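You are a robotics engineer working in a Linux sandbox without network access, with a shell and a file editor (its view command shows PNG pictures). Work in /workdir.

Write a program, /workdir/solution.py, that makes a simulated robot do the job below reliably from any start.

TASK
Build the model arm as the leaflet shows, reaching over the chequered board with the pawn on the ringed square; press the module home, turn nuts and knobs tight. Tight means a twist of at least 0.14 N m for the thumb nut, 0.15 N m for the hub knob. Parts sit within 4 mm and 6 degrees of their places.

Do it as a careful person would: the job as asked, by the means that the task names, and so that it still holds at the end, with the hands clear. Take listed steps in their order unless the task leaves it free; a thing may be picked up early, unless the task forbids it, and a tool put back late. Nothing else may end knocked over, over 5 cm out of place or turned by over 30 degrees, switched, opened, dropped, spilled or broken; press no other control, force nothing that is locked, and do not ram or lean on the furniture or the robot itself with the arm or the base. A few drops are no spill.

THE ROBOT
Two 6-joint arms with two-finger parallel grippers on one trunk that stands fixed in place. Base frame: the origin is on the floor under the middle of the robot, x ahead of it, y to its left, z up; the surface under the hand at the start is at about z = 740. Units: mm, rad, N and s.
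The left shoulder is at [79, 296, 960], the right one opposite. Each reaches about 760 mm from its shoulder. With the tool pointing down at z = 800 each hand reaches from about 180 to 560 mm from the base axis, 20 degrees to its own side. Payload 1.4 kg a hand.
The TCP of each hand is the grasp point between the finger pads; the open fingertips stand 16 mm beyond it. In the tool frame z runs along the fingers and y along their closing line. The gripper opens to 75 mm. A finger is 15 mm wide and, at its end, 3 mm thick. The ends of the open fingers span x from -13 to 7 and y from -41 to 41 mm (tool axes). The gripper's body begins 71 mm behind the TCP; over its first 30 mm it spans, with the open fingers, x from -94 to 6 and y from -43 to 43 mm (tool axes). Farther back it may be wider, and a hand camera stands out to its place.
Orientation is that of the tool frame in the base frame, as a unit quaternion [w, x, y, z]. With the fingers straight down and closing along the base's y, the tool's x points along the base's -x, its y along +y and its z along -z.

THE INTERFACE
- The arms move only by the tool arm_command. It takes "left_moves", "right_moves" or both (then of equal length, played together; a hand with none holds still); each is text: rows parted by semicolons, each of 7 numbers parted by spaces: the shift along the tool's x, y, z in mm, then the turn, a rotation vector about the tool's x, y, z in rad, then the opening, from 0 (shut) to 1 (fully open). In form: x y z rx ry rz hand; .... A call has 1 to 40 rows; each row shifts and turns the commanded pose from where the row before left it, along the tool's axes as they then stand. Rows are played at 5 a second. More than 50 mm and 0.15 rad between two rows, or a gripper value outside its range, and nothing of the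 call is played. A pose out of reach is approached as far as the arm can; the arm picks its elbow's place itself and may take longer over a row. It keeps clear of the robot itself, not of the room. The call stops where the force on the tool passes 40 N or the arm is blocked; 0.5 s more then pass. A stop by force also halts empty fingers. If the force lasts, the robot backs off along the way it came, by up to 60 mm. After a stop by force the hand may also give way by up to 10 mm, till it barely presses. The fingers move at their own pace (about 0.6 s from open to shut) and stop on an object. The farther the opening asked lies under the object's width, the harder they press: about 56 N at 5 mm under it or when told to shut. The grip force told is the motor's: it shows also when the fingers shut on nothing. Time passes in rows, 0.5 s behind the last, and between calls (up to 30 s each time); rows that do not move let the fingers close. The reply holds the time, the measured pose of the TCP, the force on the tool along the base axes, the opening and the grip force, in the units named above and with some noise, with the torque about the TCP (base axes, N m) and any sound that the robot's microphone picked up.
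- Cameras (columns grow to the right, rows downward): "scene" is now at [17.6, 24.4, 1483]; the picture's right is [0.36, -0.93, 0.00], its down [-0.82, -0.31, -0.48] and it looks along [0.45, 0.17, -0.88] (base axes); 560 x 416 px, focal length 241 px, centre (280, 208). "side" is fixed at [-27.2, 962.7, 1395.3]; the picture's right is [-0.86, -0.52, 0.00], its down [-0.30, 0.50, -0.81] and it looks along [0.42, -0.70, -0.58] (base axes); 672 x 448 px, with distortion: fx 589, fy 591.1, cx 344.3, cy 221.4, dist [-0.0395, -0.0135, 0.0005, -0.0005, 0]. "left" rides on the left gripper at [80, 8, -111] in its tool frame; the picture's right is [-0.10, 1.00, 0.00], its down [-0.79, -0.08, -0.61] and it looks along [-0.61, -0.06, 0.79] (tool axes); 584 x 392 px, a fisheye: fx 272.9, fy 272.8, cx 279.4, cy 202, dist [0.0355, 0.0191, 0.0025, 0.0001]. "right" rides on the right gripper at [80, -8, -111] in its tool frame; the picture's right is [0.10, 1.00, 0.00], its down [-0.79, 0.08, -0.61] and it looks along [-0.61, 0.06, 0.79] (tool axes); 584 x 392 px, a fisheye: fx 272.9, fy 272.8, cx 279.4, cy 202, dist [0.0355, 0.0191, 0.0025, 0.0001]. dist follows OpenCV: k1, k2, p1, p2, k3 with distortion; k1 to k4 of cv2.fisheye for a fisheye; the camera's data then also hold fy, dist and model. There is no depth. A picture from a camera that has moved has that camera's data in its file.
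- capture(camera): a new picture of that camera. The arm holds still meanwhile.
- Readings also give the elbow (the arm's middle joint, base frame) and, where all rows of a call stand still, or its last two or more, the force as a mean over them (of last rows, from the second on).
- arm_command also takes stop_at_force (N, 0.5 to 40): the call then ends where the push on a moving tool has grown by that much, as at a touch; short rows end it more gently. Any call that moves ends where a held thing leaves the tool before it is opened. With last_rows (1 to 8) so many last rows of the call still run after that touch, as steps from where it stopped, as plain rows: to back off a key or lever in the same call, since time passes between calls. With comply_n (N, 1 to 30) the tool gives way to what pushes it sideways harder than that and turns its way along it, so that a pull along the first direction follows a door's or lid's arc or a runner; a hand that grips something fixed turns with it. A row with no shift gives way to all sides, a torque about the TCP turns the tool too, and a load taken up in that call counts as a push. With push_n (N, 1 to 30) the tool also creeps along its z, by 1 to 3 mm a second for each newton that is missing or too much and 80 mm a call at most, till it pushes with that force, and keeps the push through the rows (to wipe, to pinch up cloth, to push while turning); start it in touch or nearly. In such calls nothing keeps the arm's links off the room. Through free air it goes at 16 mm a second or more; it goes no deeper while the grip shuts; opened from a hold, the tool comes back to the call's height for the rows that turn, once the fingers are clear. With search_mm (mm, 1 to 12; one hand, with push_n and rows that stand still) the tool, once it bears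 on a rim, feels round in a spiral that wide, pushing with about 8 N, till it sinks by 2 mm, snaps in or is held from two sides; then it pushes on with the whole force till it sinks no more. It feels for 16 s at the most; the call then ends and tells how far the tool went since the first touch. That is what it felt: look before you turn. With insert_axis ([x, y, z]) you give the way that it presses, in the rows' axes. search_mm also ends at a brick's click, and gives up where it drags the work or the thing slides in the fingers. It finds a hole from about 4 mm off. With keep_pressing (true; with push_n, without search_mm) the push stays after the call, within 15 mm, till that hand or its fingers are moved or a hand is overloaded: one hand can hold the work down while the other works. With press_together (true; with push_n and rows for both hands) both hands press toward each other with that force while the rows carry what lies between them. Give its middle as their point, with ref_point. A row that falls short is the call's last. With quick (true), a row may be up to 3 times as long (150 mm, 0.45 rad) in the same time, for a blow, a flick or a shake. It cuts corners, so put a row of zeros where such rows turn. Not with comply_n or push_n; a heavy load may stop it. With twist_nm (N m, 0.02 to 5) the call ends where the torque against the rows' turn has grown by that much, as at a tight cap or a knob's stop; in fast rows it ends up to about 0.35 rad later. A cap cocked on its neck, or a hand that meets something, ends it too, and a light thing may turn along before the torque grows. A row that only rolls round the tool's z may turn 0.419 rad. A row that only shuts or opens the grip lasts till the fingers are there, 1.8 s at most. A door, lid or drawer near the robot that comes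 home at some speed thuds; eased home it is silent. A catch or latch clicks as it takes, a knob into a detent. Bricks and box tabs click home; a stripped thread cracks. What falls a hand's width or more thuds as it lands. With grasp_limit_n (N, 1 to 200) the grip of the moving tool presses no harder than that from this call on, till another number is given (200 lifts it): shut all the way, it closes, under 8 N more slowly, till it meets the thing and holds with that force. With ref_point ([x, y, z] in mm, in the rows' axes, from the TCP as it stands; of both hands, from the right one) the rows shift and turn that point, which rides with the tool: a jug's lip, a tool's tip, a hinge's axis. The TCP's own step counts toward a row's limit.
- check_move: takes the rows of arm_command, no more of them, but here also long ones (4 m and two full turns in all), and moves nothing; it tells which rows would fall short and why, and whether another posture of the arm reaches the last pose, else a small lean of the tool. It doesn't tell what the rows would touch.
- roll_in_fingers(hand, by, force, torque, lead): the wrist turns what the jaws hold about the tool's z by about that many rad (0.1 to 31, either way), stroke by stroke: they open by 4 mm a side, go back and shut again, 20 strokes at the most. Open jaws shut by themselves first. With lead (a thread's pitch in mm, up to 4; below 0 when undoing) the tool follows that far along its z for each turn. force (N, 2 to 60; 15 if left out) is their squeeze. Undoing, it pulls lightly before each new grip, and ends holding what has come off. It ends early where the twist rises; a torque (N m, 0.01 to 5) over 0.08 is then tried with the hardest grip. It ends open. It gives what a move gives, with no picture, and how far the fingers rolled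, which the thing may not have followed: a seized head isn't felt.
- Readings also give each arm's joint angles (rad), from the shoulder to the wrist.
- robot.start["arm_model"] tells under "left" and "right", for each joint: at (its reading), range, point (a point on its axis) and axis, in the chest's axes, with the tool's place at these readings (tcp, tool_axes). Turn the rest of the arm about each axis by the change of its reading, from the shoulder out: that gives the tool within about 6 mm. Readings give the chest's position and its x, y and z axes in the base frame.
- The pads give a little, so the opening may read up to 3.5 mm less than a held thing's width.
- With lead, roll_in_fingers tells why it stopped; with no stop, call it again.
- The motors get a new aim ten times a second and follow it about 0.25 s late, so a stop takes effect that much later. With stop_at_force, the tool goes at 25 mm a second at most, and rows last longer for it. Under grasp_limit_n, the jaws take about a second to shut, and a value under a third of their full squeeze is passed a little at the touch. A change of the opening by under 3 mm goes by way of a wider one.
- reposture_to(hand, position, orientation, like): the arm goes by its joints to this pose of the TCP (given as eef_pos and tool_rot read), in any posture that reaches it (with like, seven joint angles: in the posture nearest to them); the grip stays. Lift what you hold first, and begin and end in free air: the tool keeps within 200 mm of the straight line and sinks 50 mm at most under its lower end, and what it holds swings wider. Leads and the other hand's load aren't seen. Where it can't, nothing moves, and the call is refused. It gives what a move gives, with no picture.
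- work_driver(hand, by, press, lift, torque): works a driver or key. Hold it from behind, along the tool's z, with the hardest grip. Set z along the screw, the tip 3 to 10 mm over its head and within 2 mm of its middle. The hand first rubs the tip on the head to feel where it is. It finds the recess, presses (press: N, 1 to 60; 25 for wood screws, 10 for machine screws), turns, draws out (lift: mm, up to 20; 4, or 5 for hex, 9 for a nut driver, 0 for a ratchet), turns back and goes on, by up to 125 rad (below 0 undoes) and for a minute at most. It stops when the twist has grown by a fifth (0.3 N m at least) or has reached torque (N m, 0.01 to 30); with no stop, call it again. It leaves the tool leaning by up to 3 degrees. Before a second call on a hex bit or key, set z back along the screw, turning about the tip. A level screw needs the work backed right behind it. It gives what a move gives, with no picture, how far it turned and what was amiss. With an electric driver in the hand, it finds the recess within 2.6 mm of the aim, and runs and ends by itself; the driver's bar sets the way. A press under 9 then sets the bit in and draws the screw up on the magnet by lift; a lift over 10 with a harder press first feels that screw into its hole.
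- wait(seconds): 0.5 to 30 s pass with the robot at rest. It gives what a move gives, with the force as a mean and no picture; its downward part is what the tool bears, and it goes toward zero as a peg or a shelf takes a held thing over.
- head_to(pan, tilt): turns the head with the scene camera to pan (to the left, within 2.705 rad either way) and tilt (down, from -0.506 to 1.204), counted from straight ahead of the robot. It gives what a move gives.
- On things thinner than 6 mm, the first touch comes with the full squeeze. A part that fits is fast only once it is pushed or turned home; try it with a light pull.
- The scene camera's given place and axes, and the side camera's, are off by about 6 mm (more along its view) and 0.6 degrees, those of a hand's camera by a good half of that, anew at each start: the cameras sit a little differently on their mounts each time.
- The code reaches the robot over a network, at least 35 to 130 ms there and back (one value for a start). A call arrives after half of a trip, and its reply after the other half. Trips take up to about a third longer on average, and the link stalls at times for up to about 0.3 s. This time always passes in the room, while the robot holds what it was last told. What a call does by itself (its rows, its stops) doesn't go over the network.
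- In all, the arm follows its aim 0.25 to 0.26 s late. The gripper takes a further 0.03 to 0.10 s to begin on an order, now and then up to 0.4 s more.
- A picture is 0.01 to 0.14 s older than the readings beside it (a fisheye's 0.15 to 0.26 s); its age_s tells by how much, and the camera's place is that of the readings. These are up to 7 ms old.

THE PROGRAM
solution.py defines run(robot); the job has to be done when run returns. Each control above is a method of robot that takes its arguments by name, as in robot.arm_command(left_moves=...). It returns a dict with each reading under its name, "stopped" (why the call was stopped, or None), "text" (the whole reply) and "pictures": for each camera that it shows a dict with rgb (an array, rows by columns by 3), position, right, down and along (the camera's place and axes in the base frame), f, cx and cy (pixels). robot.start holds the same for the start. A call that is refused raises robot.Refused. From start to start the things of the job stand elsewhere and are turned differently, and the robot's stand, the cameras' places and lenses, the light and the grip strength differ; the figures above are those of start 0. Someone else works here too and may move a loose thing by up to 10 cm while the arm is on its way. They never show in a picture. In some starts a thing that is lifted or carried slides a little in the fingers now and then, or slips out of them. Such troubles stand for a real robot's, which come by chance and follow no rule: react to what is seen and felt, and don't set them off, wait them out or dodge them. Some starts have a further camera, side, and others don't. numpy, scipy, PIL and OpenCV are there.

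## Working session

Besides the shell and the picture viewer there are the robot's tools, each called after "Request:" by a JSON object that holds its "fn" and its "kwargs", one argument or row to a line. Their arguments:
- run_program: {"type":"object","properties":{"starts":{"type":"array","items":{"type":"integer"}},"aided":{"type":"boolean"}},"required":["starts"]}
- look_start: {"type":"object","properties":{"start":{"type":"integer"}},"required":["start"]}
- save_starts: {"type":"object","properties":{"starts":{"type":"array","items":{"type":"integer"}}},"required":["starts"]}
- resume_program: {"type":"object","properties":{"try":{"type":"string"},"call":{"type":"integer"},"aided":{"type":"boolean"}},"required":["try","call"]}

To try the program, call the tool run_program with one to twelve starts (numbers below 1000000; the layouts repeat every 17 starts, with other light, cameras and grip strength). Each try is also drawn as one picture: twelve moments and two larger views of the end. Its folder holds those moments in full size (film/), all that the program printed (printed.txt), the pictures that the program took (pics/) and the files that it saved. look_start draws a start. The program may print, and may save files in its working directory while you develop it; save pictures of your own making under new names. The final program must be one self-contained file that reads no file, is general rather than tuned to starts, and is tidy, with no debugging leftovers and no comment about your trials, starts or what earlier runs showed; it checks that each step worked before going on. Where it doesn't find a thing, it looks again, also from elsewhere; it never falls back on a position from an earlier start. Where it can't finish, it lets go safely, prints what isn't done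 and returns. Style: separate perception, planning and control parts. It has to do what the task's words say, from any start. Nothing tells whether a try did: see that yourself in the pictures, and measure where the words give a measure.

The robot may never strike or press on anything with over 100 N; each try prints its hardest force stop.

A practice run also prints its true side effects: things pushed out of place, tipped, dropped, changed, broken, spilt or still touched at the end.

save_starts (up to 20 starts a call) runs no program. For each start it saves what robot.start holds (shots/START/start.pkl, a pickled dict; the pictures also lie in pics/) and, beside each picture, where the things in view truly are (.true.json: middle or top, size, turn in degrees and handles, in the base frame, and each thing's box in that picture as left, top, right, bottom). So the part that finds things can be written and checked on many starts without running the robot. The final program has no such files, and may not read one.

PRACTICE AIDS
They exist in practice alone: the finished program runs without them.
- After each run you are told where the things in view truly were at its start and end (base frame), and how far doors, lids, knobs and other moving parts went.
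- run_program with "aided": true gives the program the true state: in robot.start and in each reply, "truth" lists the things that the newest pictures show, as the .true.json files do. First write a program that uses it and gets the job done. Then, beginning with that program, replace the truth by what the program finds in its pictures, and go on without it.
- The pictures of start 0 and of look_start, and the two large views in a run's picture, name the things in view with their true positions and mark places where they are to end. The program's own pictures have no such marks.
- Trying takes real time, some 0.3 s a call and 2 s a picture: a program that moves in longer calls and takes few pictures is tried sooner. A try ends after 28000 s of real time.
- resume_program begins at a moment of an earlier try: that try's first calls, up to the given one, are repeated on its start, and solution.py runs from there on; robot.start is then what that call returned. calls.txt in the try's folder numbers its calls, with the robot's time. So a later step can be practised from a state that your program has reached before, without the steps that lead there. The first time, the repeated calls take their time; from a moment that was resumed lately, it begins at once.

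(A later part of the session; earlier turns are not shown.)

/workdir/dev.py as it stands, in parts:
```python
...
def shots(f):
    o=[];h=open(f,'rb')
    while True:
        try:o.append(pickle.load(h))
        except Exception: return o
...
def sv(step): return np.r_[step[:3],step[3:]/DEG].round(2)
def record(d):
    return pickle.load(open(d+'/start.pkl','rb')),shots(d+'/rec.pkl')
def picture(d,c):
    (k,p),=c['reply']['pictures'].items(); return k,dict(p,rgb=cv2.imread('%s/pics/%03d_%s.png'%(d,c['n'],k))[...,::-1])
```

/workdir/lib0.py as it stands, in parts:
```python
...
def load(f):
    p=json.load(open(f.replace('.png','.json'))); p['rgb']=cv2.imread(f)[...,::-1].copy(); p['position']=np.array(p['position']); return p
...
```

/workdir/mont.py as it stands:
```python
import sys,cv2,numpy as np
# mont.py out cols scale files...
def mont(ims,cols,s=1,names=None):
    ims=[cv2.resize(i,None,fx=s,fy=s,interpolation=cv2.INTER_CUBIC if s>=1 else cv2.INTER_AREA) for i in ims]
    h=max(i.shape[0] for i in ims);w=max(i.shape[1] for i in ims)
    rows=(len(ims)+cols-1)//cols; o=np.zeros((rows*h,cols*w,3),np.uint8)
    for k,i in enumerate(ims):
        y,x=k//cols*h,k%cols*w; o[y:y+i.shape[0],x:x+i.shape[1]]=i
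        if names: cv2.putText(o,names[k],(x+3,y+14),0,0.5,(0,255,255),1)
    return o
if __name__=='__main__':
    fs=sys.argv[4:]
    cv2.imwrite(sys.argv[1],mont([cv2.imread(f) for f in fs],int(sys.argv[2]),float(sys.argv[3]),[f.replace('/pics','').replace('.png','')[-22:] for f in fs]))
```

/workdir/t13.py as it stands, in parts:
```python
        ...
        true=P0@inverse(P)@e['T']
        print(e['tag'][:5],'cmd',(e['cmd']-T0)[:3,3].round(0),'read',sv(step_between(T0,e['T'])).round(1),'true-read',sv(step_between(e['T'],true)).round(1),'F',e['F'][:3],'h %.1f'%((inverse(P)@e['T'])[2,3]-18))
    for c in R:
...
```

```bash
cd /workdir && python3 - <<'EOF'
s=open('dev.py').read()
s=s[:s.index('def record(d)')]+'''def record(d):
    R=shots(d+'/rec.pkl'); fs=sorted((int(os.path.basename(f).split('_')[0]),f) for f in glob.glob(d+'/pics/*.png'))
    caps=[c for c in R if c['name']=='capture']
    for c,(i,f) in zip(caps,fs[len(fs)-len(caps):]): c['file']=f
    return pickle.load(open(d+'/start.pkl','rb')),R
def picture(d,c):
    (k,p),=c['reply']['pictures'].items(); return k,dict(p,rgb=cv2.imread(c['file'])[...,::-1])
'''
open('dev.py','w').write(s)
EOF
python3 t13.py 8 9 | sed 's/  */ /g; s/\[ /[/g; s/ \]/]/g; s/true-read//; s/read//; s/cmd//'
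```

```text
8 right lean 159.99606574893178 [472.31 -51.32 783.01]
go  [0. 0. 0.]  [1.5 3.1 3.2 0.2 -0.3 0.2]  [0. 0. 0. 0. 0. 0.] F [-0.7 -0.3 0.3] h 26.4
press  [0. 0. -5.]  [0.6 3.3 -1.1 0.3 -0.2 0.3]  [0.3 -0.2 -0.1 0. -0. -0.] F [0.3 -0.3 0.4] h 22.0
press  [0. 0. -10.]  [0.3 2.7 -5.9 0.2 -0.3 0.2]  [0.2 -0.2 -0.1 -0. -0. -0.] F [-0.2 0.5 1.4] h 17.2
press  [0. 0. -15.]  [0.3 2.7 -6.2 0.2 -0.3 0.2]  [0.2 -0.2 0.2 -0. -0. -0.] F [-0.6 -0.2 3.7] h 17.2
press  [0. 0. -20.]  [0.6 2.2 -6.4 0.2 -0.3 0.2]  [-0.1 0.3 0.4 -0. -0. 0.] F [-1.5 -0.7 4.1] h 17.1
press  [0. 0. -25.]  [0.5 2.5 -6.8 0.4 -0.4 0.2]  [0.1 -0. 0.7 0. -0. 0.] F [-0.3 -1.5 8.2] h 17.1
press  [0. 0. -30.]  [0.7 2.1 -7. 0.4 -0.4 0.2]  [-0.2 0.3 0.7 0. -0. 0.] F [-2.1 -0.2 9.1] h 16.9
press  [0. 0. -35.]  [0.6 2.2 -7.3 0.4 -0.4 0.2]  [-0.2 0.2 1. 0. -0. 0.] F [-4. -1.8 11.3] h 16.9
press  [0. 0. -40.]  [0.2 2.8 -7.4 0.4 -0.4 0.2]  [0.4 -0.2 1.6 0. -0.1 -0.] F [-4.6 -1.5 14.2] h 17.4
press  [0. 0. -45.]  [0.5 2.4 -7.6 0.4 -0.4 0.2]  [0.1 0.2 1.8 0. -0.1 0.] F [-4.6 -2.7 15.7] h 17.4
press  [0. 0. -50.]  [0.3 2.6 -7.9 0.4 -0.6 0.2]  [0. -0.2 1.9 0. -0.1 0.] F [-5.1 -3.4 16.9] h 17.2
press  [0. 0. -55.]  [0.6 2.3 -8.3 0.4 -0.6 0.2]  [-0.1 0. 2.2 0. -0.1 0.] F [-5.4 -2.9 20.2] h 17.1
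press  [0. 0. -50.]  [0.6 2.4 -8. 0.4 -0.6 0.2]  [0. -0.1 1.9 0. -0.1 0.] F [-4.1 -2.1 17.] h 17.1
press  [0. 0. -45.]  [0.4 2.3 -7.7 0.4 -0.6 0.2]  [-0.1 -0. 1.7 0. -0.1 0.] F [-3.7 -2.4 15.1] h 17.2
press  [0. 0. -35.]  [0.4 2.4 -7.2 0.4 -0.6 0.2]  [0.2 0. 1.1 0. -0. 0.] F [-4. -2.3 11.4] h 17.1
press  [0. 0. -25.]  [0.6 2.2 -6.7 0.4 -0.6 0.2]  [0.1 0.2 0.6 0. -0. 0.] F [-1.3 -1.2 6.3] h 17.1
press  [0. 0. -15.]  [0.5 2.5 -6.2 0.4 -0.6 0.2]  [-0. -0. 0.1 0. -0. 0.] F [-3.3 -2.1 2.4] h 17.1
press  [0. 0. 0.]  [-2.6 -0.2 -5. -0. 0.3 0.1]  [-0.2 0.4 -0.5 -0. 0. 0.1] F [0.7 0.1 -1.7] h 17.7
stop3  [0. 0. -50.]  [-1.7 0.5 -5.7 0.2 -0.2 0.2]  [-0.1 -0. -0.1 -0. -0. 0.] F [0.7 0.4 1.] h 17.3
stop8  [2. -1. -94.]  [1. 0.6 -4.9 -0. 0.3 0.]  [-0.4 0.6 -0.2 -0. -0. 0.1] F [-0.4 -0.4 0.1] h 18.1
push  [1. -1. -104.]  [0.5 0.9 -7.2 -0.3 0.4 -0.]  [-0.3 0.1 1.2 -0. -0.1 -0.] F [-5.9 -3.2 12.3] h 17.2
drag  [0. -2. -142.]  [0.9 0.7 -9.3 -0.1 0.2 -0.]  [-0.4 0.3 3.4 0.1 -0.2 0.] F [-11.7 -7.4 27.5] h 17.2
drag  [0. 3. -142.]  [-0.2 2.4 -9.2 -0.5 0.6 0.2]  [0.5 -1.5 3.1 0. -0.1 -0.1] F [-10.7 -7.3 27.4] h 17.1
drag  [1. 8. -142.]  [-0.3 3.4 -9.2 -1.4 1. 0.]  [0.7 -1.8 3.2 -0.1 -0.2 -0.2] F [-9.9 -7.6 27.7] h 17.2
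drag  [1. 13. -142.]  [-0.3 4. -9.2 -2.4 0.9 -0.]  [0.9 -2.3 3.1 -0.2 -0.3 -0.2] F [-9.7 -7.7 27.5] h 17.1
drag  [1. 18. -142.]  [-0.4 4.5 -9. -3.2 1.1 -0.3]  [1.1 -2.4 3.2 -0.2 -0.3 -0.2] F [-8.6 -7.3 27.1] h 17.4
drag  [1. 28. -142.]  [-0.5 5.5 -8.8 -5.1 1.2 -0.6]  [1.1 -3. 3. -0.3 -0.4 -0.2] F [-8.7 -8.8 26.9] h 17.4
drag  [-1. -2. -22.]  [0.8 -0.1 44.4 -0.3 -0.4 -0.3]  [-0.8 1.7 -0.4 -0.1 -0.1 0.1] F [0.6 0. -1.3] h 67.2
side  [-5. 80. -128.]  [0.2 82.7 -7.6 0.5 -0.8 -0.1]  [-2.4 -0.4 -0. 0. 0. 0.] F [-6. -4. 17.2] h 17.2
side  [-5. 70. -128.]  [1. 81. -7.6 1.6 -1.8 0.1]  [-3.4 1.1 -0.3 0.1 0. 0.2] F [-4.5 -2. 16.2] h 17.0
side  [-5. 60. -128.]  [1.1 79.5 -7.9 3.3 -1.9 0.5]  [-3.7 1.9 0. 0.2 0.1 0.2] F [-4.9 -1.2 18.2] h 16.9
side  [-6. 55. -128.]  [1.1 79.1 -7.5 4.2 -2.1 0.7]  [-3.8 2.1 0.1 0.1 0. 0.2] F [-5. 0.7 14.] h 17.4
side  [-6. 50. -128.]  [0.9 78.8 -7.9 5. -2.3 0.9]  [-3.8 2.1 0.3 0.3 0.2 0.3] F [-4.2 -0.3 14.6] h 17.2
side  [-6. 45. -128.]  [1.5 78. -7.9 6.2 -2.4 1.3]  [-4. 2.5 0.1 0.3 0.2 0.3] F [-4.5 1.7 14.9] h 17.0
side  [-6. 40. -128.]  [1.6 77.5 -7.9 7. -2.4 1.5]  [-4.1 2.6 0.4 0.4 0.3 0.4] F [-4.3 2.2 14.4] h 17.3
side  [-6. 80. -22.]  [-4. 81.1 43.7 0.1 0.1 0.2]  [-2. 0.1 -2.5 -0. 0.2 -0.1] F [0.3 0.3 0.] h 66.0
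stopped in row 2 (right hand): the force on the tool changed by as much as was asked; the commanded pose now lies on the row's line, as far along as the tool got | ["right joints allow a turn about the tool's z of: [2.094, -2.094]", "stopped in row 2 (right hand): the force on the tool changed by as much as was asked; the commanded pose now lies on the row's line, as far along as the tool got"]
stopped in row 7 (right hand): the force on the tool changed by as much as was asked; the commanded pose now lies on the row's line, as far along as the tool got | ["right joints allow a turn about the tool's z of: [2.094, -2.094]", "stopped in row 7 (right hand): the force on the tool changed by as much as was asked; the commanded pose now lies on the row's line, as far along as the tool got"]
None | ["right joints allow a turn about the tool's z of: [2.094, -2.094]"]
9 right lean 160.00154055970074 [456.43 -5.29 783.]
go  [0. 0. 0.]  [0.5 0.4 3. 0.4 -0.1 -0.]  [-0. -0. 0. 0. -0. -0.] F [-0.7 -0.7 -0.2] h 24.4
press  [-0. -0. -5.]  [1.2 1.1 -0.8 0.5 -0.2 0.]  [0.7 -0.3 0.2 0. 0. -0.] F [-0.6 -0.7 0.1] h 20.7
press  [-0. -0. -10.]  [0.4 1.7 -1.7 0.5 -0.2 0.1]  [1.3 -1. 0.3 0. -0. -0.1] F [-1.7 -0.9 2.5] h 20.0
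press  [-0. -0. -15.]  [0.4 1.7 -2. 0.5 -0.2 0.1]  [1.3 -1. 0.6 0. -0. -0.1] F [-0.9 -0.2 5.9] h 20.0
press  [-0. -0. -20.]  [0.6 1.4 -2.1 0.5 -0.2 0.1]  [0.8 -0.8 1.1 0. -0. -0.1] F [-2.8 -0.9 7.] h 20.4
press  [-0. -0. -25.]  [0.5 1.5 -2.3 0.5 -0.2 0.1]  [0.9 -0.9 1.3 0. -0. -0.1] F [-0.3 -0.2 8.8] h 20.3
press  [-0. -0. -30.]  [0.6 1.6 -3. 0.5 -0.2 0.1]  [1. -1. 1.6 0. -0.1 -0.1] F [-2.5 -1.5 10.8] h 19.9
press  [-0. -0. -35.]  [0.5 1.6 -3.2 0.5 -0.2 0.1]  [0.9 -0.8 2. 0. -0.1 -0.1] F [-1.8 -1.4 12.5] h 20.2
press  [-0. -0. -40.]  [0.7 1.5 -3.4 0.5 -0.2 0.]  [0.8 -0.6 2.4 0. -0.1 -0.] F [-3.3 -2.6 14.7] h 20.4
press  [-0. -0. -45.]  [0.6 1.8 -3.7 0.5 -0.2 0.]  [0.9 -1.1 2.4 0. -0.1 -0.1] F [-2.9 -2.1 16.9] h 20.1
press  [-0. -0. -50.]  [0.2 2. -4. 0.5 -0.2 0.]  [1.3 -1.5 2.7 0. -0.1 -0.1] F [-4.5 -3. 18.7] h 20.1
press  [-0. -0. -55.]  [0.4 1.8 -4.4 0.5 -0.2 0.]  [1.2 -1.2 2.9 0. -0.1 -0.] F [-4.4 -3.4 20.3] h 19.9
press  [-0. -0. -50.]  [0.6 1.5 -4.1 0.5 -0.2 0.]  [1.1 -0.8 2.6 0. -0.1 -0.] F [-4.8 -3.4 18.2] h 19.9
press  [-0. -0. -45.]  [0.3 1.9 -3.8 0.5 -0.2 0.]  [1.1 -1.1 2.6 0. -0.1 -0.1] F [-5. -3.3 15.7] h 20.2
press  [-0. -0. -35.]  [0.6 1.5 -3.2 0.5 -0.2 -0.1]  [1. -0.7 1.9 0.1 -0. -0.] F [-1.7 -1.5 12.9] h 20.1
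press  [-0. -0. -25.]  [0.4 1.7 -2.4 0.5 -0.3 -0.]  [1.2 -0.9 1.3 0. -0. -0.1] F [-0.8 0.3 9.3] h 20.3
press  [-0. -0. -15.]  [0.4 1.7 -2. 0.5 -0.3 -0.]  [1. -1.2 0.8 0. -0. -0.1] F [0. -0.9 4.2] h 20.2
press  [0. 0. 0.]  [0.2 1.6 -1. 0.5 -0.3 -0.]  [1.2 -1.2 0. 0. 0. -0.1] F [-0.7 -1. 0.2] h 20.4
stop3  [-0. -0. -50.]  [0.1 1.6 0. 0.5 -0.1 0.]  [1.1 -1. 0.1 0. 0. -0.1] F [-0.7 0.3 -0.2] h 21.5
stop8  [-0. -2. -100.]  [-2.4 -1.5 -1.2 -0.2 0.5 0.]  [0.8 -0.6 -0. 0. 0. -0.1] F [-0.1 0.5 0.4] h 20.3
push  [2. -1. -114.]  [4.1 2.9 -2.9 0.2 -0.3 -0.1]  [1.1 -0.9 2. 0.1 -0. -0.1] F [-5. -4.3 11.6] h 20.3
drag  [-2. -4. -156.]  [3.9 3.2 -5.5 0.2 -0.3 -0.1]  [1.2 -1. 4.5 0.1 -0.1 -0.] F [-9.4 -5.9 26.4] h 20.2
drag  [-2. 1. -156.]  [3.1 4.8 -5.6 -0.3 0.2 0.1]  [1.9 -2.5 4.5 0.1 -0.1 -0.2] F [-9. -7.1 26.1] h 20.1
drag  [-2. 6. -156.]  [3.1 5.4 -5.3 -0.8 0.3 -0.1]  [2.2 -3. 4.2 0. -0.2 -0.3] F [-7.6 -8.5 26.9] h 20.1
drag  [-2. 11. -156.]  [2.7 6.2 -5.6 -1.6 0.4 -0.2]  [2.5 -3.2 4.3 -0.1 -0.2 -0.3] F [-8.7 -8.7 26.7] h 19.9
drag  [-2. 16. -156.]  [2.6 7. -5.4 -2.8 0.3 -0.4]  [2.5 -3.8 4.4 -0.2 -0.3 -0.4] F [-7.6 -7.7 27.3] h 20.2
drag  [-2. 26. -156.]  [2.6 8.3 -5.4 -4.8 0.5 -0.6]  [2.4 -4.3 4. -0.3 -0.3 -0.5] F [-6.9 -8.4 27.3] h 19.8
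drag  [-2. -3. -36.]  [1. 0.3 40. -0.7 0. -0.2]  [-2.6 1.4 -0.4 -0.1 -0. -0.] F [-0.2 0.2 -0.8] h 61.1
side  [-12. 78. -142.]  [-5.9 83.9 -2.7 0.3 -0.4 0.1]  [-0.5 -3. -0.1 -0.4 -0. -0.1] F [-4. -4. 19.5] h 20.2
side  [-11. 68. -142.]  [-5.1 82.1 -2.7 1.3 -1.1 0.2]  [-1.3 -1.5 -0.2 -0.3 0. 0.2] F [-3.8 -2.5 19.] h 20.2
side  [-11. 58. -142.]  [-4.7 80.9 -2.8 3.3 -1.2 0.6]  [-1.7 -1.2 0.1 -0.1 0.1 0.2] F [-3.5 -1.9 19.1] h 20.3
side  [-11. 53. -142.]  [-4.6 80.2 -3. 4.2 -1.3 0.9]  [-1.8 -0.8 0.3 -0.1 0.1 0.3] F [-5.1 -1.2 17.6] h 20.3
side  [-11. 48. -142.]  [-4.5 79.7 -3.2 5.2 -1.2 1.]  [-1.8 -0.6 0.3 -0. 0.1 0.4] F [-5.4 -1.2 17.5] h 20.1
side  [-10. 43. -142.]  [-4.4 79.2 -3.3 6. -1.2 1.2]  [-1.9 -0.3 0.4 -0. 0.2 0.4] F [-5. -0.3 17.8] h 20.1
side  [-10. 38. -142.]  [-4.5 78.6 -3.2 7. -1.4 1.5]  [-2. 0. 0.4 0. 0.2 0.5] F [-5. 0.5 16.8] h 20.2
side  [-12. 79. -36.]  [-8. 81.4 39. -0.3 0.5 0.3]  [-2.7 -1.8 -3.8 -0.4 0.1 -0.2] F [0.2 -0.3 -0.3] h 58.4
stopped in row 3 (right hand): the force on the tool changed by as much as was asked; the commanded pose now lies on the row's line, as far along as the tool got | ["right joints allow a turn about the tool's z of: [2.094, -2.094]", "stopped in row 3 (right hand): the force on the tool changed by as much as was asked; the commanded pose now lies on the row's line, as far along as the tool got"]
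stopped in row 6 (right hand): the force on the tool changed by as much as was asked; the commanded pose now lies on the row's line, as far along as the tool got | ["right joints allow a turn about the tool's z of: [2.094, -2.094]", "stopped in row 6 (right hand): the force on the tool changed by as much as was asked; the commanded pose now lies on the row's line, as far along as the tool got"]
None | ["right joints allow a turn about the tool's z of: [2.094, -2.094]"]
```

```bash
cd /workdir && cat > t14.py <<'EOF'
from dev import *
d='runs/006_start%s'%sys.argv[1]; st,R=record(d)
cs=[c for c in R if c['name']=='capture' and c['tag'] in('scene','survey')]
cs.sort(key=lambda c:list(c['reply']['pictures'])[0])
cv2.imwrite('v/a.png',mont([cv2.imread(c['file']) for c in cs],4,0.8))
EOF
python3 t14.py 2
```

```text
(no output)
```

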